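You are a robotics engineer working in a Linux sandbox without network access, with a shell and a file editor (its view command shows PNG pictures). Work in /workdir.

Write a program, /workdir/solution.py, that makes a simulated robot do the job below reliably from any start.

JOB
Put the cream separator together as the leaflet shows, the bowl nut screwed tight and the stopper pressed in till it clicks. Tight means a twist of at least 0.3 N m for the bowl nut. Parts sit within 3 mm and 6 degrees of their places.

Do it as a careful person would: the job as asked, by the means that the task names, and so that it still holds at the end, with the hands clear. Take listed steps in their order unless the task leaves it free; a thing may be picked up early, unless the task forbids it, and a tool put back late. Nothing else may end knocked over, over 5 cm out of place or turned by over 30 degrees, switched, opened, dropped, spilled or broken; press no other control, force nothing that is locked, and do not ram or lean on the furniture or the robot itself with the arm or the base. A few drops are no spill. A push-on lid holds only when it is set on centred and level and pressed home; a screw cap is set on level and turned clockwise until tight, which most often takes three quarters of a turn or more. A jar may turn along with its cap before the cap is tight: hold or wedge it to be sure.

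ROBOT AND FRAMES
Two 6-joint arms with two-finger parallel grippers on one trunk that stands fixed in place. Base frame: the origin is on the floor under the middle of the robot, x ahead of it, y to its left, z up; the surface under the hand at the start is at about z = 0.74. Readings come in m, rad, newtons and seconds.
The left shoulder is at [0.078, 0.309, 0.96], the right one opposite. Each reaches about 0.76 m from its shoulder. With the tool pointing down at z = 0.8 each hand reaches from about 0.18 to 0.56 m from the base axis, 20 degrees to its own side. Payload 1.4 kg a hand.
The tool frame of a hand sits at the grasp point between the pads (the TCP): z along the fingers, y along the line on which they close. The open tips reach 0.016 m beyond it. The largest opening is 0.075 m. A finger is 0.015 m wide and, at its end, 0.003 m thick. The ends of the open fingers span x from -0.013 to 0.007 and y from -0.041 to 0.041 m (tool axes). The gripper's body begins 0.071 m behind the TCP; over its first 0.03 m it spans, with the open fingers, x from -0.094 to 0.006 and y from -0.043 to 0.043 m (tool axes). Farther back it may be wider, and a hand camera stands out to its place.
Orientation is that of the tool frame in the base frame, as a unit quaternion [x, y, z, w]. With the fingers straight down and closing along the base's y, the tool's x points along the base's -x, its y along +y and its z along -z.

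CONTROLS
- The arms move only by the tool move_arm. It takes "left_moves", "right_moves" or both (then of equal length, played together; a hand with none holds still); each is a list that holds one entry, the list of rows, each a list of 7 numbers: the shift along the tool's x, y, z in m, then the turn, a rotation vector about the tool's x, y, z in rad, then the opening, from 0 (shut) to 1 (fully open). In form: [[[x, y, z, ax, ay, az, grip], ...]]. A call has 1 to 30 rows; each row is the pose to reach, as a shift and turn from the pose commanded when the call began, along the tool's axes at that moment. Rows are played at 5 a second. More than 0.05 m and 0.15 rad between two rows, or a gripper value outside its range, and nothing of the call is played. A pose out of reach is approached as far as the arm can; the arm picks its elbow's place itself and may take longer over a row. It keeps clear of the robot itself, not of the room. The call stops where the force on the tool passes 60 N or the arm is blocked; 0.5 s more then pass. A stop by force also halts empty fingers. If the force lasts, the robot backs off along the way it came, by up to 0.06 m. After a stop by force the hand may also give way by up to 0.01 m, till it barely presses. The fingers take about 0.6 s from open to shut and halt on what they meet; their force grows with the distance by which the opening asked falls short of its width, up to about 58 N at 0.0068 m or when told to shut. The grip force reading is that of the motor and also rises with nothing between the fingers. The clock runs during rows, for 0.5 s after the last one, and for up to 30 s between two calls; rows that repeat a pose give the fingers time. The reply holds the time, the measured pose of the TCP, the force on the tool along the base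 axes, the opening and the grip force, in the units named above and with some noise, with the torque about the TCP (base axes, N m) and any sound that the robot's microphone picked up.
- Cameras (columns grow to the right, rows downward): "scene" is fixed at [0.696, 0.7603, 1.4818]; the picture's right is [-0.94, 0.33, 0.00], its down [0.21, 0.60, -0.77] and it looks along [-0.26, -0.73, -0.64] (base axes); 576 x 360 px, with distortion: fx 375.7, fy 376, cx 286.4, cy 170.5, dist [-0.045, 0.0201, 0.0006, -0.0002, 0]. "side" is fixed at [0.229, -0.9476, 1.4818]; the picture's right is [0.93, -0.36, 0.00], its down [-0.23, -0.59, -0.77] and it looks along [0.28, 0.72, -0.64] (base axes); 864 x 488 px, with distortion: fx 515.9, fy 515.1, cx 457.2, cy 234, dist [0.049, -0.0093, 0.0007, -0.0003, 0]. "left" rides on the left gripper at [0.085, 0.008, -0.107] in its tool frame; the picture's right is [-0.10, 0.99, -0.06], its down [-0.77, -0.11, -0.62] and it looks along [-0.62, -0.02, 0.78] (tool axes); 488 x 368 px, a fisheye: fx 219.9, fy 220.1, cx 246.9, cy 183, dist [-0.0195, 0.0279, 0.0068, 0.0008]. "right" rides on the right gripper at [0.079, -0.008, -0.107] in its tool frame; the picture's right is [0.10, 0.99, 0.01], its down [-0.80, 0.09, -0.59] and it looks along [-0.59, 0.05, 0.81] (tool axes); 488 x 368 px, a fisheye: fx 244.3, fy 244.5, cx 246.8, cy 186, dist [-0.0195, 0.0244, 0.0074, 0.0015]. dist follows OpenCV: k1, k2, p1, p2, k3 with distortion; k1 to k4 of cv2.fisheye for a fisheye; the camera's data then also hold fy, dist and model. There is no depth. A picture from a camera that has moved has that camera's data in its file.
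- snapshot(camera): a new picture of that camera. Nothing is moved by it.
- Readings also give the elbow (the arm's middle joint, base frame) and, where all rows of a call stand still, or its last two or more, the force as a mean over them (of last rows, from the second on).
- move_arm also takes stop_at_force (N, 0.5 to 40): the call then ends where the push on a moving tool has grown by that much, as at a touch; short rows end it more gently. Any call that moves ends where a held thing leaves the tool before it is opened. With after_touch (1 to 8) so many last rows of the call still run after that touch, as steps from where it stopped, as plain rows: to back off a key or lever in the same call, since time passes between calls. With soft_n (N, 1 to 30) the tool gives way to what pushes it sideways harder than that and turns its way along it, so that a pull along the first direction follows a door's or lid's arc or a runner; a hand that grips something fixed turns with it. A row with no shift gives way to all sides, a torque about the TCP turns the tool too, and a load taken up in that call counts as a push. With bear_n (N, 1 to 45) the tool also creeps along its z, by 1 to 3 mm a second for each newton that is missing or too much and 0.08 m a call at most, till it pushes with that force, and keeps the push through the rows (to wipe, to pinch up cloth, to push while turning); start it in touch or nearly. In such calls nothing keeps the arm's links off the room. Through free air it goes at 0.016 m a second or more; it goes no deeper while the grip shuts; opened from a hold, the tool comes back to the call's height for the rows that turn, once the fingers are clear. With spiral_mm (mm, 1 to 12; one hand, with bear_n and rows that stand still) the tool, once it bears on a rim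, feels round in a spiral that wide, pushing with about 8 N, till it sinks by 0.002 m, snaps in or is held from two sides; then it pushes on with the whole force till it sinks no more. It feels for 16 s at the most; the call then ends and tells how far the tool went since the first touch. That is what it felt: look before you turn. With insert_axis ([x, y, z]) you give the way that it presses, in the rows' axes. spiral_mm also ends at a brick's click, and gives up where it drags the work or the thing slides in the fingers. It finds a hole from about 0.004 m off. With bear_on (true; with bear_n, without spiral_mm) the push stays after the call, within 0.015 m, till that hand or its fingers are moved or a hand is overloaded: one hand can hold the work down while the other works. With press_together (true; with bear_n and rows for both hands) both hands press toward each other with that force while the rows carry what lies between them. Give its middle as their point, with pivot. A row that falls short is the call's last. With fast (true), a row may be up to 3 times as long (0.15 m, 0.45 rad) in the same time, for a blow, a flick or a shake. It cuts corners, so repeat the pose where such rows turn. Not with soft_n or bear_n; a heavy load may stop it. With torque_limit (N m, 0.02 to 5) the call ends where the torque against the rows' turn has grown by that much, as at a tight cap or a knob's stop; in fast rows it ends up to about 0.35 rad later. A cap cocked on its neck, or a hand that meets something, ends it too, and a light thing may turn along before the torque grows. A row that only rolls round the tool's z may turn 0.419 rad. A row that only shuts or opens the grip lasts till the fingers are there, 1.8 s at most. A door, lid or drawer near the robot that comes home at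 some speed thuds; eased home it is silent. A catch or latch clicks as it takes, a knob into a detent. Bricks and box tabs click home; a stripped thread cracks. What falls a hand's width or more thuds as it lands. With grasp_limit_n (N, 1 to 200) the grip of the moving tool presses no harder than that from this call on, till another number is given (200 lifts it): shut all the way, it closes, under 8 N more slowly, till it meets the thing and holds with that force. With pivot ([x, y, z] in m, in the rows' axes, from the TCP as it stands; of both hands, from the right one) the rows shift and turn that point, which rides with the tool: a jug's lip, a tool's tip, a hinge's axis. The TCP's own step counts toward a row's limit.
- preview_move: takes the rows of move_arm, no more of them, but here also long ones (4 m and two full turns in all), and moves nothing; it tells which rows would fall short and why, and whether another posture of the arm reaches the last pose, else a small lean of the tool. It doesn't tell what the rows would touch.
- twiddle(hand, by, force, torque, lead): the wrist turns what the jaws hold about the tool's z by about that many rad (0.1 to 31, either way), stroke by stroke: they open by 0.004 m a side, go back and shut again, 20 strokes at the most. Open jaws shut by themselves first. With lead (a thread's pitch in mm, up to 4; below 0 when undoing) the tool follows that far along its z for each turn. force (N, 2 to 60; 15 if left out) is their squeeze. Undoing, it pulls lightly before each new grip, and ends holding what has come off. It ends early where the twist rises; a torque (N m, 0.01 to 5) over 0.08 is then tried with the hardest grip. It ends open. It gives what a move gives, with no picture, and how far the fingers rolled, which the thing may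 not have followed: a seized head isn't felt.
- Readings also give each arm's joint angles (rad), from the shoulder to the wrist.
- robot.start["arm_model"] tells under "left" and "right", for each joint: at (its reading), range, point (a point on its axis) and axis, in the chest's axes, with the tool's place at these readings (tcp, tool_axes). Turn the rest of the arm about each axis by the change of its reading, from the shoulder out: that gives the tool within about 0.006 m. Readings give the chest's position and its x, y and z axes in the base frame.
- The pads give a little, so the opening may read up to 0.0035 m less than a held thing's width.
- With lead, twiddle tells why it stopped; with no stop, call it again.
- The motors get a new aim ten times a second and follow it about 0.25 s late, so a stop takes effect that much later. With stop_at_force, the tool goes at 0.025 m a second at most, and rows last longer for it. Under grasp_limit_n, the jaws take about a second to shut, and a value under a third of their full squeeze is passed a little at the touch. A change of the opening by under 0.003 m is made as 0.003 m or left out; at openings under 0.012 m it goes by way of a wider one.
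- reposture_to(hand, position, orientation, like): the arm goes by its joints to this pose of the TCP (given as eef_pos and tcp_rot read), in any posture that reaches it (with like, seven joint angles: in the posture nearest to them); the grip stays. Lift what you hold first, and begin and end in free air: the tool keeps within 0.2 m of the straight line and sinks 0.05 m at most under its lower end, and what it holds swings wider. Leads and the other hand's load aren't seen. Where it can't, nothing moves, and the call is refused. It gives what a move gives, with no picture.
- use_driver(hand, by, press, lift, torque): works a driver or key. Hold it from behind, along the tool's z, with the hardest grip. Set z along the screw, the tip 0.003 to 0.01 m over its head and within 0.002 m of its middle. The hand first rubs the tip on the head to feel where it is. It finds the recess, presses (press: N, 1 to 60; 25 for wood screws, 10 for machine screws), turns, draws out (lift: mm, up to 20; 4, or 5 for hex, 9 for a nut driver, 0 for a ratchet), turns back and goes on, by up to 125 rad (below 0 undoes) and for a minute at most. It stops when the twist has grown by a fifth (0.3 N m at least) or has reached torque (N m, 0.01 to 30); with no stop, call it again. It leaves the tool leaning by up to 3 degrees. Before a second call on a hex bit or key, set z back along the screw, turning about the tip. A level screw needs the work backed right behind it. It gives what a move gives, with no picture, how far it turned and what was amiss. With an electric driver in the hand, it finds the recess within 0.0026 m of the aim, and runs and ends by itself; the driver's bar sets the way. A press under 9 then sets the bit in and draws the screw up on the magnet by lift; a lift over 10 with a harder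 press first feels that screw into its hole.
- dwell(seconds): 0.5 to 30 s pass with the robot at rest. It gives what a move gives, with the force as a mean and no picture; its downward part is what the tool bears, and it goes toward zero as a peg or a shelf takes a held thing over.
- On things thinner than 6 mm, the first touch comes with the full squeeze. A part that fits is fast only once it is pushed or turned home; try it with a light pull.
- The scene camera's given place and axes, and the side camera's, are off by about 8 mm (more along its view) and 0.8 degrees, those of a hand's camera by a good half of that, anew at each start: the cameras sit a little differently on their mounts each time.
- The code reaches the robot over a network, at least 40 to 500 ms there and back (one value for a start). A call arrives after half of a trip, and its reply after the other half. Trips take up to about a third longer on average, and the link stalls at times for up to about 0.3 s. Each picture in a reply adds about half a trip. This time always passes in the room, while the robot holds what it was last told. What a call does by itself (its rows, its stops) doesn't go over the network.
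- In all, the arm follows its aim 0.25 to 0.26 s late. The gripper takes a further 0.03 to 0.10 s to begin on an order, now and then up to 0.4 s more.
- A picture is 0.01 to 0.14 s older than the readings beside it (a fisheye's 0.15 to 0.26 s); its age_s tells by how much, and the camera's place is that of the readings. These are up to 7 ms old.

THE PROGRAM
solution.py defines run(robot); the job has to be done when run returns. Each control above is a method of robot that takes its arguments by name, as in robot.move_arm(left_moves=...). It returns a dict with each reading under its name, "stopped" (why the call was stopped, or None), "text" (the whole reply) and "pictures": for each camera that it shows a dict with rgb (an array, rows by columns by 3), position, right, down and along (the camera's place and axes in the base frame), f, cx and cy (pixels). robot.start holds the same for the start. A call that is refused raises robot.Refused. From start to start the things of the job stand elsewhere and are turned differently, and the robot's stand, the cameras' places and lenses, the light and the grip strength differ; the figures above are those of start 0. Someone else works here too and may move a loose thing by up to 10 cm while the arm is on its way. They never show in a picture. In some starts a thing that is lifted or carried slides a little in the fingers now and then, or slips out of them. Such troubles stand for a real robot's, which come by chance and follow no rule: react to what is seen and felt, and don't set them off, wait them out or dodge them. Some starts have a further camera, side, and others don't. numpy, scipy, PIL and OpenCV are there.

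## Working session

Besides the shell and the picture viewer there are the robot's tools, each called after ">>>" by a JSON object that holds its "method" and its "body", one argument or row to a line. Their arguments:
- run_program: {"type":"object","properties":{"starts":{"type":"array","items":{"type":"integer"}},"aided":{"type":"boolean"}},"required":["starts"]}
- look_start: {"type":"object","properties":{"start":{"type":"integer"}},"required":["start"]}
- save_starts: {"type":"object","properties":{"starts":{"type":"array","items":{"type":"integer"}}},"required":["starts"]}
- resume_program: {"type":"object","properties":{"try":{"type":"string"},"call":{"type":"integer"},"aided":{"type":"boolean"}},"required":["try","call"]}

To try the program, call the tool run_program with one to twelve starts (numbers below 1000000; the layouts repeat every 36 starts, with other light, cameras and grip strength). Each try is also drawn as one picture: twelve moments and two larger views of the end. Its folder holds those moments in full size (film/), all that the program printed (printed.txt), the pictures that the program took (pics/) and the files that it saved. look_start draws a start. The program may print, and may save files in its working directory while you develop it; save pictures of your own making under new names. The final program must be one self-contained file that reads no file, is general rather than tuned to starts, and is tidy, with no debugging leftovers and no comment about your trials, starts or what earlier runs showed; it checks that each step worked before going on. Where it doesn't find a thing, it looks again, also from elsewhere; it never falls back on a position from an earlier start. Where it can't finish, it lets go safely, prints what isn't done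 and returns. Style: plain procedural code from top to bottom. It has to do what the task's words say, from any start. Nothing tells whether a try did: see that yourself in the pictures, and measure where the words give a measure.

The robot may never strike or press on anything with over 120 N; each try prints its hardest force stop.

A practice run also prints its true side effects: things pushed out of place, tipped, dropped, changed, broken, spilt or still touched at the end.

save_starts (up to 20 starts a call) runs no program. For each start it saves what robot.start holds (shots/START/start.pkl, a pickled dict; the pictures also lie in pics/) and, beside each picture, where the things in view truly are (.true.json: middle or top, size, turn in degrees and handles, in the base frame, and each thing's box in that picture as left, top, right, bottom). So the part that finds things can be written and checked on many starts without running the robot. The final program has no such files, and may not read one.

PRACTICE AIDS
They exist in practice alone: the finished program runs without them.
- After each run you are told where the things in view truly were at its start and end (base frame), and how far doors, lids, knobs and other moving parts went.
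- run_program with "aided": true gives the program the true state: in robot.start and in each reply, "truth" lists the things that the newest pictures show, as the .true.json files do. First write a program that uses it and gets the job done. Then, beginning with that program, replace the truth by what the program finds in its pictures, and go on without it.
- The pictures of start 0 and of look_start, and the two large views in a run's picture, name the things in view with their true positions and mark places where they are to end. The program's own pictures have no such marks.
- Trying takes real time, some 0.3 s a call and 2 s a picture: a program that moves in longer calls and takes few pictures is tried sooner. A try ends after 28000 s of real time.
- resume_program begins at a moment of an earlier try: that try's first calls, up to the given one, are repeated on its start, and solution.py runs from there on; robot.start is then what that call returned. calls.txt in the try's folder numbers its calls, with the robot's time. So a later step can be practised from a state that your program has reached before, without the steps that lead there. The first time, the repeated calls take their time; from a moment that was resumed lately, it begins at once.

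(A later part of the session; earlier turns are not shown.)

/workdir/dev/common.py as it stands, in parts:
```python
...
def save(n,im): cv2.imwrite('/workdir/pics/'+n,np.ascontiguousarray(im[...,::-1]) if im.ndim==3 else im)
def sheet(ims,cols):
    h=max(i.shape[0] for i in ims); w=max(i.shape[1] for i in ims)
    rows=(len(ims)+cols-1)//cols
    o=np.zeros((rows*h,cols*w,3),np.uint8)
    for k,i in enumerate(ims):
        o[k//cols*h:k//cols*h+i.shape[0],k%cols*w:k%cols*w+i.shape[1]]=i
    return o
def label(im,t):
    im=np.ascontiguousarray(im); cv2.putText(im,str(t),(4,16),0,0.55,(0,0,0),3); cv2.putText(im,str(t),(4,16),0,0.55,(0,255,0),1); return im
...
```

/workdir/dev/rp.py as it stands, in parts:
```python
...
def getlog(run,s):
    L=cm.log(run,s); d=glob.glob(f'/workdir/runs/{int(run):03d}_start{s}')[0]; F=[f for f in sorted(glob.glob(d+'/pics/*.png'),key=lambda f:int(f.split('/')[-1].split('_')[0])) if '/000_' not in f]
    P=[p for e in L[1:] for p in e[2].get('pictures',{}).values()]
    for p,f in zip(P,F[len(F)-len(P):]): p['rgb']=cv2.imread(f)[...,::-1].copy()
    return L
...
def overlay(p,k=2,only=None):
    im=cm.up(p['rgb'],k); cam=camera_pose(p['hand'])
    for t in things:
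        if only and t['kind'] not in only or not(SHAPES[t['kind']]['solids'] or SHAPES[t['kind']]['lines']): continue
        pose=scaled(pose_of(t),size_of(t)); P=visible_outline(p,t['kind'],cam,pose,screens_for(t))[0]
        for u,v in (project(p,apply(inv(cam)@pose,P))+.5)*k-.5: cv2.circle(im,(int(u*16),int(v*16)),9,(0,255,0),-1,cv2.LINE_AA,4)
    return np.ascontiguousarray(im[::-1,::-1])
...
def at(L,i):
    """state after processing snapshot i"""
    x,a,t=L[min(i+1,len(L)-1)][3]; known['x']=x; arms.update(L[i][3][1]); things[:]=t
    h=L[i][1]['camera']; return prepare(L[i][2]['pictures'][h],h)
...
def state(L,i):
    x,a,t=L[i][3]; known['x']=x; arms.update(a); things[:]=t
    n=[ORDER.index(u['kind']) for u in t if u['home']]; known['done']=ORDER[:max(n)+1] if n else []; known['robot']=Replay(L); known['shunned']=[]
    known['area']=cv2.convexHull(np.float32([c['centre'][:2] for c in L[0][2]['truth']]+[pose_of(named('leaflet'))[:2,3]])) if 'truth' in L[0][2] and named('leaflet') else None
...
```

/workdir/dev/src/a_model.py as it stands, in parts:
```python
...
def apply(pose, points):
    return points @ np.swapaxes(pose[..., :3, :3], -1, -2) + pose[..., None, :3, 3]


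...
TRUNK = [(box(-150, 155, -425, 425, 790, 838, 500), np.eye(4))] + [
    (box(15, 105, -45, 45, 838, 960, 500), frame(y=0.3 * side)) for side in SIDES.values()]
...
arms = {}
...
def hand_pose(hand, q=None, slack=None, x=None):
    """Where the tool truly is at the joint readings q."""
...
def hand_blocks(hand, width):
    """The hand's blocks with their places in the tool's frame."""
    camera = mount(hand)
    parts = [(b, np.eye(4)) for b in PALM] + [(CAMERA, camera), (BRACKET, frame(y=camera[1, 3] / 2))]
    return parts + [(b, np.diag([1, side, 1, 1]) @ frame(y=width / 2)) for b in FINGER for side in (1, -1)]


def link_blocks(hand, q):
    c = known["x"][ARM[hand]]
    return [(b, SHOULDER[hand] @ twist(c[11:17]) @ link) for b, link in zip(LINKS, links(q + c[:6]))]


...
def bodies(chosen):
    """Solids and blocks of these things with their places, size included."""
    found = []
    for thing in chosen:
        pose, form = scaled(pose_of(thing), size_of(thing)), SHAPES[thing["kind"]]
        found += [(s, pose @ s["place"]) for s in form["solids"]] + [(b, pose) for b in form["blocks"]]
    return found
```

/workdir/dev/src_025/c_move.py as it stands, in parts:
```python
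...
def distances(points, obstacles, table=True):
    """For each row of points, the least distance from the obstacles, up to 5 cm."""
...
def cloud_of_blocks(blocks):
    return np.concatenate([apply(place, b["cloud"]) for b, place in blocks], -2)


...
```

```bash
cd /workdir/dev; cat off.py; python off.py 26 112 120 121 122 123 124 125 126; grep -B6 -A8 "do not get down" ../runs/026_start124/out.txt | cut -c1-170 | head -60; grep -B5 -A6 "do not get down" ../runs/026_start120/out.txt | cut -c1-170
```

```text
# off.py run starts: true offsets of the stack over time
exec(open('rp.py').read())
for s in sys.argv[2:]:
    L=cm.log(sys.argv[1],s); last={}; prev=None; print('==',s)
    for i,e in enumerate(L):
        if e[0]!='snapshot' or i<60: continue
        state(L,i); k=known['x'][0]
        for t in e[2].get('truth',[]):
            c=np.array(t['centre'][:2])-('spout' in t['name'])*.0366*k*np.array([np.cos(t['yaw']*DEG),np.sin(t['yaw']*DEG)]); last[t['name']]=c
        n=len(known['done'])
        if n>=11 and (n!=prev or i>len(L)-4):
            ax=np.mean([v for m,v in last.items() if any(w in m for w in('spindle','nut'))],0)
            print(i,n,*['%s %.0f,%.0f'%(w[:4],*(v-ax)*1e3) for w in('white','yellow','chamber','blue','hopper','stopper') for m,v in last.items() if w in m and norm(v-ax)<.02], '| est base-axis %.1f,%.1f'%tuple((pose_of(named('base'))[:2,3]-ax)*1e3))
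        prev=n
== 112
540 11 whit 1,0 | est base-axis 4.0,1.8
569 12 whit 1,-1 yell 2,-1 | est base-axis 4.0,1.8
599 13 whit 1,-1 yell 2,-0 cham 2,-1 | est base-axis 4.0,1.7
632 14 whit 1,-1 yell 2,-0 cham 2,-1 blue 1,0 | est base-axis 4.0,1.7
664 15 whit 1,-1 yell 3,1 cham 3,2 blue 1,2 hopp 3,3 | est base-axis 4.0,1.7
713 16 whit 1,-1 yell 3,1 cham 3,2 blue 1,2 hopp 3,3 stop 3,3 | est base-axis 4.0,1.8
741 16 whit 1,-1 yell 3,1 cham 2,2 blue 1,2 hopp 1,2 stop 1,2 | est base-axis 4.0,1.8
== 120
506 11 whit 2,1 | est base-axis 8.2,-1.4
537 12 whit 2,1 yell -0,-0 | est base-axis 8.2,-1.4
568 13 whit 2,1 yell -0,-0 cham 1,0 | est base-axis 8.2,-1.5
601 14 whit 2,1 yell -0,-0 cham 1,0 blue -1,0 | est base-axis 8.2,-1.5
632 15 whit 2,1 yell 1,-0 cham 1,0 blue -1,1 hopp 0,1 | est base-axis 8.2,-1.5
681 16 whit 2,1 yell 1,-0 cham 0,1 blue -2,1 hopp -2,1 stop -2,1 | est base-axis 8.2,-1.5
704 16 whit 2,1 yell 1,-0 cham 0,1 blue -2,1 hopp 1,0 stop 1,0 | est base-axis 8.2,-1.5
== 121
514 11 whit -1,1 | est base-axis 0.9,1.7
545 12 whit 1,1 yell 1,1 | est base-axis 0.9,1.7
573 13 whit 1,1 yell 1,1 cham 2,-1 | est base-axis 0.9,1.6
606 14 whit 1,1 yell 1,1 cham 2,-1 blue 1,0 | est base-axis 1.0,1.6
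641 15 whit 1,1 yell 1,1 cham 2,0 blue 1,1 hopp 3,1 | est base-axis 1.0,1.6
687 16 whit 1,1 yell 1,1 cham 2,0 blue 1,0 hopp 2,0 stop 2,0 | est base-axis 1.0,1.6
690 16 whit 1,1 yell 1,1 cham 2,0 blue 1,0 hopp 2,0 stop 2,0 | est base-axis 1.0,1.6
== 122
475 11 whit -2,-1 | est base-axis -4.0,0.5
507 12 whit -1,-1 yell -1,-2 | est base-axis -4.0,0.5
533 13 whit -1,-1 yell -1,-1 cham 0,-1 | est base-axis -3.9,0.4
559 14 whit -1,-1 yell -1,-1 cham 0,-1 blue -1,-1 | est base-axis -3.9,0.4
589 15 whit -1,-1 yell -1,-1 cham 0,-1 blue -1,-1 hopp -1,0 | est base-axis -3.9,0.5
643 16 whit -1,-1 yell -1,-1 cham 0,-1 blue -1,-1 hopp -1,-2 stop -1,-2 | est base-axis -3.9,0.5
646 16 whit -1,-1 yell -1,-1 cham 0,-1 blue -1,-1 hopp -1,-2 stop -1,-2 | est base-axis -3.9,0.5
== 123
554 11 whit 1,1 | est base-axis 3.8,-2.1
584 12 whit 1,1 yell 1,-1 | est base-axis 3.8,-2.1
610 13 whit 1,-0 yell 2,-1 cham 2,-2 | est base-axis 3.9,-2.1
636 14 whit 1,-0 yell 2,-1 cham 2,-2 blue 2,-2 | est base-axis 3.8,-2.1
669 15 whit 1,-0 yell 2,-1 cham 2,-1 blue 2,-1 hopp 2,-1 | est base-axis 3.8,-2.2
714 16 whit 1,-0 yell 2,-1 cham 1,-2 blue 1,-2 hopp 1,-3 stop 1,-3 | est base-axis 3.8,-2.1
738 16 whit 1,-0 yell 2,-1 cham 1,-2 blue 1,-2 hopp 2,-2 stop 2,-2 | est base-axis 3.9,-2.2
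== 124
526 11 whit -0,-1 | est base-axis -6.0,0.6
553 12 whit -0,-1 yell 0,0 | est base-axis -6.0,0.6
579 13 whit -0,-1 yell 0,0 cham 0,-1 | est base-axis -6.0,0.6
606 14 whit -0,-1 yell 0,0 cham 0,-1 blue 0,-1 | est base-axis -6.0,0.6
638 15 whit -0,-1 yell 0,0 cham -1,0 blue 0,-1 hopp -1,1 | est base-axis -6.0,0.6
687 16 whit -0,-1 yell 0,0 cham -1,0 blue 0,-1 hopp -1,0 stop -1,0 | est base-axis -6.0,0.6
691 16 whit -0,-1 yell 0,0 cham -1,0 blue 0,-1 hopp -1,0 stop -1,0 | est base-axis -6.0,0.6
== 125
534 11 whit 1,-0 | est base-axis -6.7,2.5
567 12 whit 1,-0 yell 1,1 | est base-axis -6.6,2.4
596 13 whit 0,-0 yell 1,-0 cham 0,-1 | est base-axis -6.6,2.4
628 14 whit 0,-0 yell 1,-0 cham 0,-1 blue 1,0 | est base-axis -6.6,2.4
660 15 whit 0,-0 yell 1,-0 cham 1,0 blue 1,0 hopp 1,0 | est base-axis -6.6,2.4
707 16 whit 0,-0 yell 1,-0 cham 0,0 blue 1,0 hopp -1,0 stop -1,0 | est base-axis -6.6,2.4
710 16 whit 0,-0 yell 1,-0 cham 0,0 blue 1,0 hopp -1,0 stop -1,0 | est base-axis -6.6,2.4
== 126
473 11 whit -1,1 | est base-axis 12.1,1.2
530 12 whit 1,1 yell 2,1 | est base-axis 12.2,1.2
558 13 whit -0,-0 yell 2,1 cham 1,0 | est base-axis 12.3,1.2
587 14 whit -0,-0 yell 2,1 cham 1,0 blue 1,1 | est base-axis 12.3,1.2
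614 15 whit -0,-0 yell 2,1 cham 1,0 blue 1,1 hopp 0,1 | est base-axis 12.3,1.2
659 16 whit -0,-0 yell 2,-0 cham 3,-1 blue 2,0 hopp 4,0 stop 4,0 | est base-axis 12.3,1.2
708 16 whit -0,-0 yell 2,0 cham 1,-1 blue 0,0 hopp -1,-2 stop -1,-2 | est base-axis 12.3,1.1
155 axis [0. 0.] [0.1 0. ] [-0.2  0.5]
155 choose disc 0.278 left 0 20 82 False
158   look left []
158 pick disc left 0.5771686414390903 [-0.4  0.1 -0.3 -3.6  7.5  1.3]
161   look left []
161  down 0.5270971279590955 [ -5.2  -2.6 -14.3   2.5  -0.3   1.8]
161 TROUBLE the fingers do not get down round the disc
162 choose disc 0.255 right 0 20 -120 False
166   look right []
166 pick disc right 0.5644340423918828 [ 2.5 -1.4  0.3  0.6 -1.7  4.6]
169   look right []
169  down 0.5105181781648346 [ -6.3  -0.5 -19.2  -0.   -1.    0.6]
169 TROUBLE the fingers do not get down round the disc
170 choose disc 0.232 right 0 40 -45 False
173   look right []
173 pick disc right 0.42403701551856504 [ 0.8  1.3 -0.7 -0.4  0.5 -4.4]
176   look right [('stopper', 0.16)]
176  down 0.33978543267013445 [-0.7 -1.  -0.7  0.   4.  -0.3]
177  shut 0.0548 0.0562
180  hold 0.45772631511419176 [  1.8   0.    0.2  -4.2 -35.8  -2.4] 0.0548 T(249 90 792 yaw -84 tilt 0)
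183  hold 0.5996311457410531 [ 0.6  0.1  1.1  0.5 20.2 -7.6] 0.0548 T(424 -49 910 yaw -123 tilt 1)
--
227 axis [0. 0.] [ 0.2 -0.5] [-0.1 -0. ]
227 choose disc 0.156 right 0 30 -60 False
231   look right []
231 pick disc right 0.6090967493452591 [-0.1 -1.5 -3.2  3.  -1.4  3.2]
233   look right []
233  down 0.6086321646524112 [-20.7  -1.5 -38.8   3.5  -1.5   3.2]
233 TROUBLE the fingers do not get down round the disc
234 choose disc 0.124 left 0 5 -150 False
238   look left [('disc', 0.21), ('spindle', 0.27)]
238 pick disc left 0.7671886264317133 [ 2.3  1.   1.2  4.3 10.  -4.2]
242   look left [('spindle', 0.1)]
242  down 0.572638711742842 [ 1.3 -0.2  0.3  0.9  1.7  1.7]
243  shut 0.0548 0.0562
246  hold 0.6523605187116573 [ -1.3   0.1  -0.3   3.1 -11.1  -3.7] 0.0548 T(233 243 794 yaw -84 tilt 1)
249  hold 0.6379293808654682 [-1.3 -0.  -0.4  0.9  0.3 -3.7] 0.0548 T(425 -51 901 yaw 132 tilt 1)
172 choose disc 0.278 right 0 20 -135 False
176   look right []
176 pick disc right 0.5987968287419352 [ 2.7 -1.5 -0.4  8.2  5.2 15.3]
179   look right []
179  down 0.5305311835057785 [-4.8 -0.2 -6.8 -6.6 -1.9 -2.9]
179 TROUBLE the fingers do not get down round the disc
180 choose disc 0.235 right 0 15 -75 False
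183   look right []
183 pick disc right 0.6602828196816781 [ 0.4  0.5 -1.3 -1.6  0.1  4.4]
186   look right []
186  down 0.5547078882405121 [-2.2 -0.3 -1.2  4.2  2.4 -3.8]
189  shut 0.0541 0.0552
```

```bash
cd /workdir/dev; awk '$1>=640' ../runs/026_start126/out.txt | cut -c1-200; grep -n "heard" ../runs/026_start126/calls.txt | head; awk '$1>=455 && $1<=492' ../runs/026_start124/out.txt | cut -c1-200;  awk '$1>=455 && $1<=500' ../runs/026_start125/out.txt | cut -c1-200
```

```text
642   look left [('hopper', 0.59), ('stopper', 0.56)]
642 pick stopper left 0.5553602507900317 [ 1.4 -0.6  2.  -1.9  9.7  1.3]
646   look left [('hopper', 0.59), ('stopper', 0.5)]
646  down 0.4955381562520674 [-1.3  0.9  0.8  3.6 -2.   1.6]
647  shut 0.0244 0.0254
649   press 26 w 0.0244 -3.4 3.6 -5.0 lean 1.0 turn 30.2  F[0.5, -0.1, 13.0] M[-0.06, -0.13, -0.03]  
650 TROUBLE the left arm was stopped in row 10 (left hand): the arm was blocked; the commanded pose is now the measured one
656   look left [('hopper', 0.54), ('stopper', 0.53)]
657   look right [('hopper', 0.58), ('stopper', 0.58)]
657   released 0.58 1.0 -0.7 -1.9 lean 0.4 turn 30.1 T(485 36 958 yaw -73 tilt 0) 
657 HOME stopper
660   look left [('hopper', 0.55), ('cream s', 0.69), ('milk sp', 0.61), ('float c', 0.67)]
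660   check milk spout 1.1 -0.5 -1.0 lean 0.0 turn 2.4 T(481 36 842 yaw 106 tilt 0) 
663   look right [('hopper', 0.58), ('cream s', 0.59), ('milk sp', 0.67), ('float c', 0.6)]
663   check cream spout -1.1 1.6 0.1 lean 0.1 turn 1.8 T(483 36 880 yaw -115 tilt 0) 
663 axis [0. 0.] [ 3.7 -0.4] [1.9 0.3] [0.7 0.4] [ 2.4 -0.7] [ 0.2 -0.1] [ 3.4 -0.8] [0.4 0.1] [0.  0.2] [ 3.5 -0.5] [0.1 0. ]
663 best hold stopper 0.3626850524646696 right 50.0
666   look right [('hopper', 0.56), ('stopper', 0.53)]
666 pick stopper right 0.5325274535172688 [-0.2 -3.4  0.6 -0.6  2.6  2.5]
669   look right [('hopper', 0.54), ('stopper', 0.41)]
669  down 0.41362362381177 [ 1.3  1.2  1.6 -4.   8.5  0.7]
671  shut 0.0248 0.0254
672   centre [-3.7  0.4] [1.0, 0.3, 0.7]
673   centre [-3.7  0.4] [2.3, 0.8, 1.3]
674   centre [-1.8 -0. ] [1.6, 1.0, 0.4]
679   look right [('hopper', 0.53), ('stopper', 0.54)]
680   look left [('hopper', 0.56), ('cream s', 0.68), ('milk sp', 0.6), ('float c', 0.66)]
680   released 0.54 0.0 0.0 -1.4 lean 0.1 turn 29.8 T(483 36 958 yaw -73 tilt 0) 
681   look left [('hopper', 0.57), ('cream s', 0.69), ('milk sp', 0.62), ('float c', 0.65)]
681   check milk spout 0.4 -0.4 -1.0 lean 0.0 turn 2.2 T(481 36 842 yaw 106 tilt 0) 
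684   look right [('hopper', 0.62), ('cream s', 0.62), ('milk sp', 0.69), ('float c', 0.68)]
684   check cream spout -1.0 2.0 0.1 lean 0.1 turn 1.4 T(483 36 880 yaw -115 tilt 0) 
684 axis [0. 0.] [2.3 0.2] [2.2 0. ] [0.5 0.2] [ 1.8 -0.3] [ 0.2 -0.1] [ 2.1 -0. ] [0.4 0.1] [0.  0.2] [ 1.2 -0.1] [0.1 0. ]
684 best hold stopper 0.36503007529304327 right 50.0
687   look right [('hopper', 0.53), ('stopper', 0.54)]
687 pick stopper right 0.5360930420766207 [ 1.6 -2.3 -0.5 -1.5  0.4  0.3]
690   look right [('hopper', 0.5), ('stopper', 0.47)]
690  down 0.46837241376559857 [ 0.6  0.1  3.7 -2.4  6.8 -0.4]
692  shut 0.0248 0.0254
693   centre [-2.3 -0.2] [1.5, 1.8, 0.3]
694   centre [-2.3 -0.4] [3.1, 0.6, 1.0]
695   centre [-1.9 -0.2] [3.2, 1.5, 0.9]
696   centre [-1.8 -0.1] [2.9, 1.4, 0.2]
697   centre [-1.5  0.1] [3.0, 1.0, 0.2]
698   centre [-1.6  0.1] [3.3, 1.5, -0.1]
699   centre [-0.6  0.5] [2.2, 1.0, -0.6]
704   look right [('hopper', 0.56), ('stopper', 0.53)]
705   look left [('hopper', 0.57), ('cream s', 0.65), ('milk sp', 0.6), ('float c', 0.66)]
705   released 0.53 2.7 2.5 -1.5 lean 2.4 turn 29.1 T(480 34 958 yaw -74 tilt 0) 
706   look left [('hopper', 0.58), ('cream s', 0.66), ('milk sp', 0.6), ('float c', 0.68)]
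706   check milk spout 0.4 -0.4 -1.1 lean 0.1 turn 2.2 T(481 36 842 yaw 106 tilt 0) 
709   look right [('hopper', 0.53), ('cream s', 0.63), ('milk sp', 0.68), ('float c', 0.67)]
709   check cream spout -0.7 2.1 0.0 lean 0.1 turn 1.0 T(483 36 880 yaw -115 tilt 0) 
709 axis [0. 0.] [-0.2 -1.5] [ 2.2 -0.3] [0.5 0.2] [ 0.5 -0.6] [ 0.2 -0.1] [3. 1.] [0.4 0.1] [0.  0.2] [ 0.4 -0.5] [0.1 0. ]
711 real 2787.3629808425903 cpu 131.333261163
457   look right [('hood', 0.64), ('spindle', 0.63), ('nut', 0.67)]
457   anew 0.4 0.4 -0.7 lean 0.1 turn 33.0 T(425 -50 884 yaw 103 tilt 0) 
458  shut 0.0267 0.028
460   stroke -180 0.1 0.4 -0.6 lean 0.4 turn 30.3  F[-2.5, -1.5, 0.5] M[0.0, -0.06, 0.05]  stopped in row 4 (right hand): the torque grew by the amount
472   twists [0.14, 0.27, 0.4, 0.45, 0.49, 0.51, 0.47, 0.44, 0.36, 0.34, 0.27, 0.22] 57.6
476   look right [('hood', 0.57), ('spindle', 0.53), ('nut', 0.67)]
478   anew -0.0 0.4 -0.7 lean 0.1 turn 68.2  
479  shut 0.0261 0.028
481   stroke -180 -0.0 0.0 -0.5 lean 0.5 turn 67.0  F[-1.4, -1.4, 0.4] M[-0.02, -0.02, 0.06]  stopped in row 4 (right hand): the torque grew by the amount
486   twists [0.13, 0.22, 0.43, 0.55, 0.64] 57.3
492   look right [('hood', 0.59), ('spindle', 0.54), ('nut', 0.71)]
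459   look right [('hood', 0.57), ('spindle', 0.67), ('nut', 0.59)]
459   anew -0.1 0.1 -0.1 lean 0.1 turn 135.3 T(478 8 897 yaw 22 tilt 0) 
460  shut 0.027 0.0284
462   stroke -135 -6.6 1.9 -1.1 lean 0.3 turn 100.9  F[-4.8, -3.6, -4.0] M[0.05, -0.09, -0.02]  stopped in row 13 (right hand): the torque grew by the amoun
471   twists [0.08, 0.23, 0.35, 0.42, 0.44, 0.46, 0.51, 0.55, 0.61] 53.4
476   look right [('float c', 0.15), ('stopper', 0.08), ('hood', 0.1), ('spindle', 0.16), ('nut', 0.73)]
477   look left []
477   released 0.73 -4.3 2.5 -1.5 lean 0.1 turn 90.5 T(478 8 897 yaw -11 tilt 0) 
477 choose nut 0.222 left 0 35 128 False
481   look left [('hood', 0.54), ('spindle', 0.51), ('nut', 0.6)]
481 pick nut left 0.596110085488056 [ 1.8  0.3 -2.   2.1 -2.4 -2.2]
484   look left [('hood', 0.58), ('spindle', 0.52), ('nut', 0.52)]
484  down 0.5245957605868797 [-2.7 -0.9  1.1  1.2  1.6 -0.7]
487  shut 0.0267 0.0284
489   stroke -80 -3.4 2.5 0.5 lean 0.9 turn 89.7  F[-0.3, -0.1, 0.8] M[0.01, -0.05, 0.17]  stopped in row 3 (left hand): the torque grew by the amount 
493   twists [0.38, 0.48, 0.62, 0.63] 52.9
498   look left [('hood', 0.55), ('spindle', 0.54), ('nut', 0.76)]
499   look right []
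499   released 0.76 0.3 -0.1 -0.7 lean 0.1 turn 86.6 T(478 8 897 yaw -12 tilt 0) 
499 HOME nut
499 axis [0. 0.] [ 0.2 -0.5] [-0.4  0.5] [-0.1 -0.2] [ 0.2 -0. ]
499 choose milk spout 0.063 right -53.4 35 0 False
```

```bash
cd /workdir/dev; cat v.py; cat > z1.py <<'E'
exec(open('rp.py').read())
np.set_printoptions(precision=1,suppress=True,linewidth=200)
for s,idx in ((124,(159,160,167,168,232)),(120,(177,178))):
    L=cm.log(26,s)
    for i in idx:
        e=L[i]
        if e[0]!='move_arm': print(i,e[0]); continue
        h=[k for k in e[1] if k.endswith('_moves')][0][:-6]; rows=np.array(e[1][h+'_moves'][0])
        state(L,i+1); r=e[2]
        print(s,i,h,len(rows),rows[-1,:3]*1e3,'pos',np.array(r[h+'_eef_pos'])*1e3,'F',r[h+'_contact_force'],r[h+'_torque'],r['stopped'],r[h+'_grip_width'])
        tool=hand_pose(h); bl=hand_blocks(h,arms[h]['width'])
        for t in things:
            d=[distances(apply(tool,cloud_of_blocks([b]))[None],bodies([t]),False)[0] for b in bl]+[distances(cloud_of_blocks([b])[None],bodies([t]),False)[0] for b in link_blocks(h,arms[h]['q'])]
            if min(d)<.025: print('    ',t['kind'],np.array(d)*1e3)
L=cm.log(26,126); print(L[650][2]['text'][-400:])
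E
python z1.py
```

```text
# v.py run start kind idx...
exec(open('rp.py').read())
L=getlog(sys.argv[1],sys.argv[2]); ims=[]
for i in map(int,sys.argv[4:]):
    while L[i][0]!='snapshot': i-=1
    p=at(L,i); T=[t for t in things if t['kind']==sys.argv[3]]
    if not T: ims.append(cm.label(overlay(p,1),i)); continue
    t=max(T,key=lambda t:(t['parent'] in SIDES,t['parent']=='base')); P=pose_of(t)[:3,3]
    ims+=[cm.label(crop(p,P,50,3,False),i),crop(p,P,50,3)]
cm.save('a.png',cm.sheet(ims,6 if T else 3))
159 dwell
160 snapshot
167 dwell
168 snapshot
232 snapshot
177 dwell
178 snapshot
rce: [-0.03, 0.07, -0.1]
right_torque: [0.02, 0.01, -0.01]
right_grip_width: 0.0233
right_finger_force: 0.0
right_joint angles: [0.403, 0.183, 0.0, 1.073, 1.073, 1.115, -0.387]
right_elbow: [0.1229, -0.2732, 1.2199]
left joints allow a turn about the tool's z of: [2.094, -1.92]
chest position: [-0.0002, 0.0001, 0.9599]
chest axes: [[1.0, 0.0, 0.0], [0.0, 1.0, 0.0], [0.0, 0.0, 1.0]]
stops so far: 1
```

```bash
cd /workdir/dev; sed -i 's/((124,(159,160,167,168,232)),(120,(177,178)))/((124,(158,166,231)),(120,(176,)))/; s/\[.text.\]\[-400:\]/["text"][:300]/' z1.py; python z1.py; cat > z2.py <<'E'
exec(open('rp.py').read())
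ims=[]
for s,idx in ((124,(160,168,230,232)),(120,(175,178))):
    L=getlog(26,s)
    for i in idx:
        p=at(L,i); ims.append(cm.label(overlay(p,1),i))
cm.save('a.png',cm.sheet(ims,3))
E
python z2.py
```

```text
124 158 left 9 [16.5 -1.3 40.2] pos [247.4  96.7 784.1] F [-0.3, 0.0, 0.0] [0.0, 0.03, 0.0] None 0.0749
     disc [50.  50.  50.  50.  50.  21.2 50.  29.8 50.  50.  50.  50.  50. ]
     disc [50.  50.  50.  50.  10.9 15.4 31.9 36.  50.  50.  50.  50.  50. ]
     stopper [22.2 50.  50.  50.  44.7 50.  25.  50.  18.6 50.  50.  50.  50. ]
     rack [50.  50.  50.  50.  24.8 24.9 50.  50.  50.  50.  50.  50.  50. ]
124 166 right 9 [10.9  3.7 38.3] pos [247.9 103.3 791.3] F [0.3, 0.4, 0.6] [-0.02, 0.04, -0.01] None 0.0749
     disc [50.  50.  50.  50.  16.1 17.2 37.1 37.8 50.  50.  50.  50.  50. ]
     stopper [24.3 50.  50.  50.  50.  45.  50.  26.  50.  22.2 50.  50.  50. ]
124 231 right 9 [24.3  4.3 38.4] pos [227.6 252.  820. ] F [-0.4, -3.2, -0.1] [-0.01, -0.03, 0.02] None 0.0746
120 176 right 9 [12.1  0.4 39.6] pos [241.3   6.4 784.4] F [0.2, -1.6, 1.7] [-0.04, 0.31, 0.02] None 0.075
     disc [50.  50.  50.  50.  10.6 10.5 28.7 28.7 50.  50.  50.  50.  50. ]
     disc [50.  50.  50.  50.  50.  16.8 50.  30.7 50.  50.  50.  50.  50. ]
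     stopper [22.8 50.  50.  42.9 50.  46.2 50.  29.  50.  22.  50.  50.  50. ]
     rack [50.  50.  50.  50.  16.8 16.2 45.  44.4 50.  50.  50.  50.  50. ]
clock: 1150.3
left_eef_pos: [0.4831, 0.0404, 1.0427]
left_tcp_rot: [0.219, 0.898, -0.098, 0.37]
left_contact_force: [-2.9, 0.7, 1.4]
left_mean force: [-2.5, 1.34, -0.06]
left_torque: [-0.07, -0.24, 0.05]
left_grip_width: 0.0244
left_finger_force: 60.5
left_joint angles: [0.56, 0.34, 0.0, 1.332, 0.68
```

View /workdir/pics/a.png

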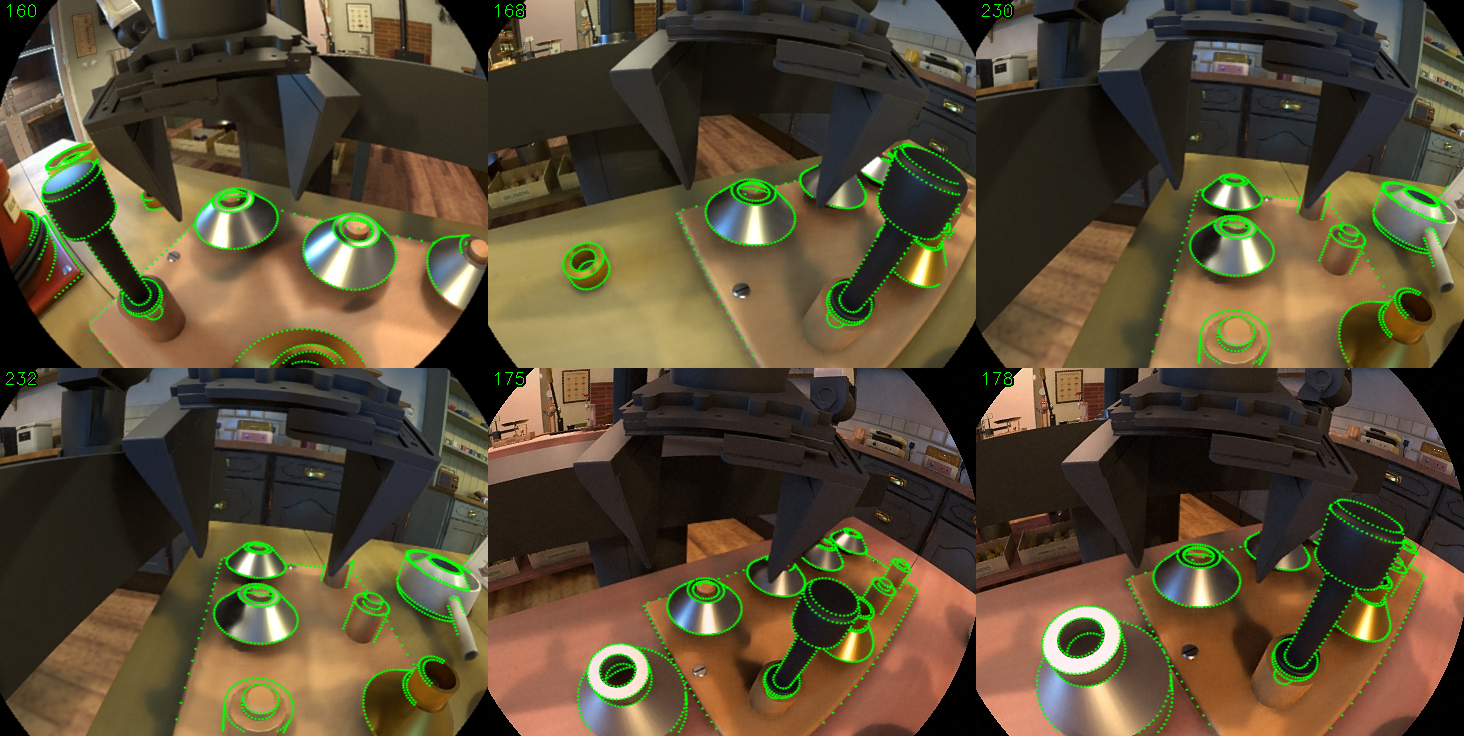

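```bash
cd /workdir/dev; cat > z1.py <<'E'
exec(open('rp.py').read())
np.set_printoptions(precision=1,suppress=True,linewidth=200)
import glob
for run in (18,19,20,21,26):
  for d in sorted(glob.glob('../runs/%03d_start*'%run)):
    s=d.split('start')[1]
    try: L=cm.log(run,s)
    except Exception: continue
    for i,e in enumerate(L[:-1]):
        if e[0]!='move_arm': continue
        x=[l for l in e[2]['text'].split('\n') if not l.startswith(('left_','right_','chest','clock','stops so','left joints','right joints')) and 'torque grew' not in l and l.strip()!='heard: snap']
        if x:
            h=[k for k in e[1] if k.endswith('_moves')][0][:-6]; state(L,i+1); tool=hand_pose(h); bl=hand_blocks(h,arms[h]['width'])
            dd=[distances(apply(tool,cloud_of_blocks([b]))[None],TRUNK,False)[0] for b in bl]+[distances(cloud_of_blocks([b])[None],TRUNK,False)[0] for b in link_blocks(h,arms[h]['q'])[1:]]
            print(run,s,i,' | '.join(x)[:230],np.array(dd)*1e3)
E
python z1.py
```

```text
18 100 655 the left forearm leant on something, up to 9 N [50. 50. 50. 50. 50. 50. 50. 50. 50. 50. 50. 50.]
18 100 658 the left forearm leant on something, up to 17 N [50. 50. 50. 50. 50. 50. 50. 50. 50. 50. 50. 50.]
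18 100 659 the left forearm leant on something, up to 22 N [50. 50. 50. 50. 50. 50. 50. 50. 50. 50. 50. 50.]
18 100 660 the left forearm leant on something, up to 24 N | stopped in row 7 (left hand): the arm was blocked (forearm on something outside); the commanded pose is now the measured one [50. 50. 50. 50. 50. 50. 50. 50. 50. 50. 50. 50.]
18 100 665 the left forearm leant on something, up to 9 N [50. 50. 50. 50. 50. 50. 50. 50. 50. 50. 50. 50.]
18 100 668 the left forearm leant on something, up to 17 N [50. 50. 50. 50. 50. 50. 50. 50. 50. 50. 50. 50.]
18 100 669 the left forearm leant on something, up to 21 N [50. 50. 50. 50. 50. 50. 50. 50. 50. 50. 50. 50.]
18 100 670 the left forearm leant on something, up to 25 N | stopped in row 7 (left hand): the arm was blocked (forearm on something outside); the commanded pose is now the measured one [50. 50. 50. 50. 50. 50. 50. 50. 50. 50. 50. 50.]
18 100 676 the left forearm leant on something, up to 9 N [50. 50. 50. 50. 50. 50. 50. 50. 50. 50. 50. 50.]
18 100 679 the left forearm leant on something, up to 17 N [50. 50. 50. 50. 50. 50. 50. 50. 50. 50. 50. 50.]
18 100 680 the left forearm leant on something, up to 21 N [50. 50. 50. 50. 50. 50. 50. 50. 50. 50. 50. 50.]
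18 100 681 the left forearm leant on something, up to 23 N | stopped in row 7 (left hand): the arm was blocked (forearm on something outside); the commanded pose is now the measured one [50. 50. 50. 50. 50. 50. 50. 50. 50. 50. 50. 50.]
18 100 686 the left forearm leant on something, up to 9 N [50. 50. 50. 50. 50. 50. 50. 50. 50. 50. 50. 50.]
18 100 689 the left forearm leant on something, up to 17 N [50. 50. 50. 50. 50. 50. 50. 50. 50. 50. 50. 50.]
18 100 690 the left forearm leant on something, up to 21 N [50. 50. 50. 50. 50. 50. 50. 50. 50. 50. 50. 50.]
18 100 691 the left forearm leant on something, up to 23 N | stopped in row 7 (left hand): the arm was blocked (forearm on something outside); the commanded pose is now the measured one [50. 50. 50. 50. 50. 50. 50. 50. 50. 50. 50. 50.]
18 100 696 the left forearm leant on something, up to 8 N [50. 50. 50. 50. 50. 50. 50. 50. 50. 50. 50. 50.]
18 100 699 the left forearm leant on something, up to 17 N [50. 50. 50. 50. 50. 50. 50. 50. 50. 50. 50. 50.]
18 100 700 the left forearm leant on something, up to 22 N [50. 50. 50. 50. 50. 50. 50. 50. 50. 50. 50. 50.]
18 100 701 the left forearm leant on something, up to 24 N | stopped in row 8 (left hand): the arm was blocked (forearm on something outside); the commanded pose is now the measured one [50. 50. 50. 50. 50. 50. 50. 50. 50. 50. 50. 50.]
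18 100 706 the left forearm leant on something, up to 9 N [50. 50. 50. 50. 50. 50. 50. 50. 50. 50. 50. 50.]
18 100 710 the left forearm leant on something, up to 18 N [50. 50. 50. 50. 50. 50. 50. 50. 50. 50. 50. 50.]
18 100 711 the left forearm leant on something, up to 22 N [50. 50. 50. 50. 50. 50. 50. 50. 50. 50. 50. 50.]
18 100 712 the left forearm leant on something, up to 25 N | stopped in row 7 (left hand): the arm was blocked (forearm on something outside); the commanded pose is now the measured one [50. 50. 50. 50. 50. 50. 50. 50. 50. 50. 50. 50.]
18 100 717 the left forearm leant on something, up to 7 N [50. 50. 50. 50. 50. 50. 50. 50. 50. 50. 50. 50.]
18 100 720 the left forearm leant on something, up to 17 N [50. 50. 50. 50. 50. 50. 50. 50. 50. 50. 50. 50.]
18 100 721 the left forearm leant on something, up to 21 N [50. 50. 50. 50. 50. 50. 50. 50. 50. 50. 50. 50.]
18 100 722 the left forearm leant on something, up to 23 N | stopped in row 7 (left hand): the arm was blocked (forearm on something outside); the commanded pose is now the measured one [50. 50. 50. 50. 50. 50. 50. 50. 50. 50. 50. 50.]
18 100 728 the left forearm leant on something, up to 10 N [50. 50. 50. 50. 50. 50. 50. 50. 50. 50. 50. 50.]
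18 100 731 the left forearm leant on something, up to 18 N [50. 50. 50. 50. 50. 50. 50. 50. 50. 50. 50. 50.]
18 100 732 the left forearm leant on something, up to 22 N [50. 50. 50. 50. 50. 50. 50. 50. 50. 50. 50. 50.]
18 100 733 the left forearm leant on something, up to 25 N | stopped in row 7 (left hand): the arm was blocked (forearm on something outside); the commanded pose is now the measured one [50. 50. 50. 50. 50. 50. 50. 50. 50. 50. 50. 50.]
18 100 738 the left forearm leant on something, up to 8 N [50. 50. 50. 50. 50. 50. 50. 50. 50. 50. 50. 50.]
18 100 741 the left forearm leant on something, up to 17 N [50. 50. 50. 50. 50. 50. 50. 50. 50. 50. 50. 50.]
18 100 742 the left forearm leant on something, up to 21 N [50. 50. 50. 50. 50. 50. 50. 50. 50. 50. 50. 50.]
18 100 743 the left forearm leant on something, up to 24 N | stopped in row 7 (left hand): the arm was blocked (forearm on something outside); the commanded pose is now the measured one [50. 50. 50. 50. 50. 50. 50. 50. 50. 50. 50. 50.]
18 100 748 the left forearm leant on something, up to 9 N [50. 50. 50. 50. 50. 50. 50. 50. 50. 50. 50. 50.]
18 100 751 the left forearm leant on something, up to 17 N [50. 50. 50. 50. 50. 50. 50. 50. 50. 50. 50. 50.]
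18 100 752 the left forearm leant on something, up to 21 N [50. 50. 50. 50. 50. 50. 50. 50. 50. 50. 50. 50.]
18 100 753 the left forearm leant on something, up to 25 N | stopped in row 7 (left hand): the arm was blocked (forearm on something outside); the commanded pose is now the measured one [50. 50. 50. 50. 50. 50. 50. 50. 50. 50. 50. 50.]
18 105 674 stopped in row 12 (right hand): the arm was blocked; the commanded pose is now the measured one [50. 50. 50. 50. 50. 50. 50. 50. 50. 50. 50. 50.]
18 24 956 stopped in row 11 (right hand): the arm was blocked; the commanded pose is now the measured one [50. 50. 50. 50. 50. 50. 50. 50. 50. 50. 50. 50.]
20 109 267 heard: thud [50. 50. 50. 50. 50. 50. 50. 50. 50. 50. 50. 50.]
21 113 707 heard: thud, thud [50. 50. 50. 50. 50. 50. 50. 50. 50. 50. 50. 50.]
21 113 719 heard: thud, thud [50. 50. 50. 50. 50. 50. 50. 50. 50. 50. 50. 50.]
26 120 176 right hand out of reach, approached as far as the arm can: row 7 (row 7: the arm would meet the robot's body; short by 0.005 m and 0.0 rad) [34.5 50.  50.  50.  50.  50.  21.6 50.  21.6 50.  50.  50. ]
26 120 246 right hand out of reach, approached as far as the arm can: row 3 (row 3: the arm would meet the robot's body; short by 0.003 m and 0.0 rad) [29.7 44.8 50.  50.  31.  50.  15.9 50.  15.8 50.  50.  50. ]
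26 124 158 left hand out of reach, approached as far as the arm can: row 6 (row 6: the arm would meet the robot's body; short by 0.01 m and 0.0 rad) [36.2 50.  50.  50.  50.  41.2 50.  20.  50.  20.4 50.  50. ]
26 124 166 right hand out of reach, approached as far as the arm can: row 5 (row 5: the arm would meet the robot's body; short by 0.008 m and 0.0 rad) [42.7 50.  50.  50.  50.  50.  25.5 50.  25.5 50.  50.  50. ]
26 124 231 right hand out of reach, approached as far as the arm can: row 1 (row 1: the arm would meet the robot's body; short by 0.005 m and 0.0 rad) [31.5 50.  50.  50.  28.  50.  16.7 50.  17.1 50.  50.  50. ]
26 126 649 stopped in row 10 (left hand): the arm was blocked; the commanded pose is now the measured one [50. 50. 50. 50. 50. 50. 50. 50. 50. 50. 50. 50.]
```

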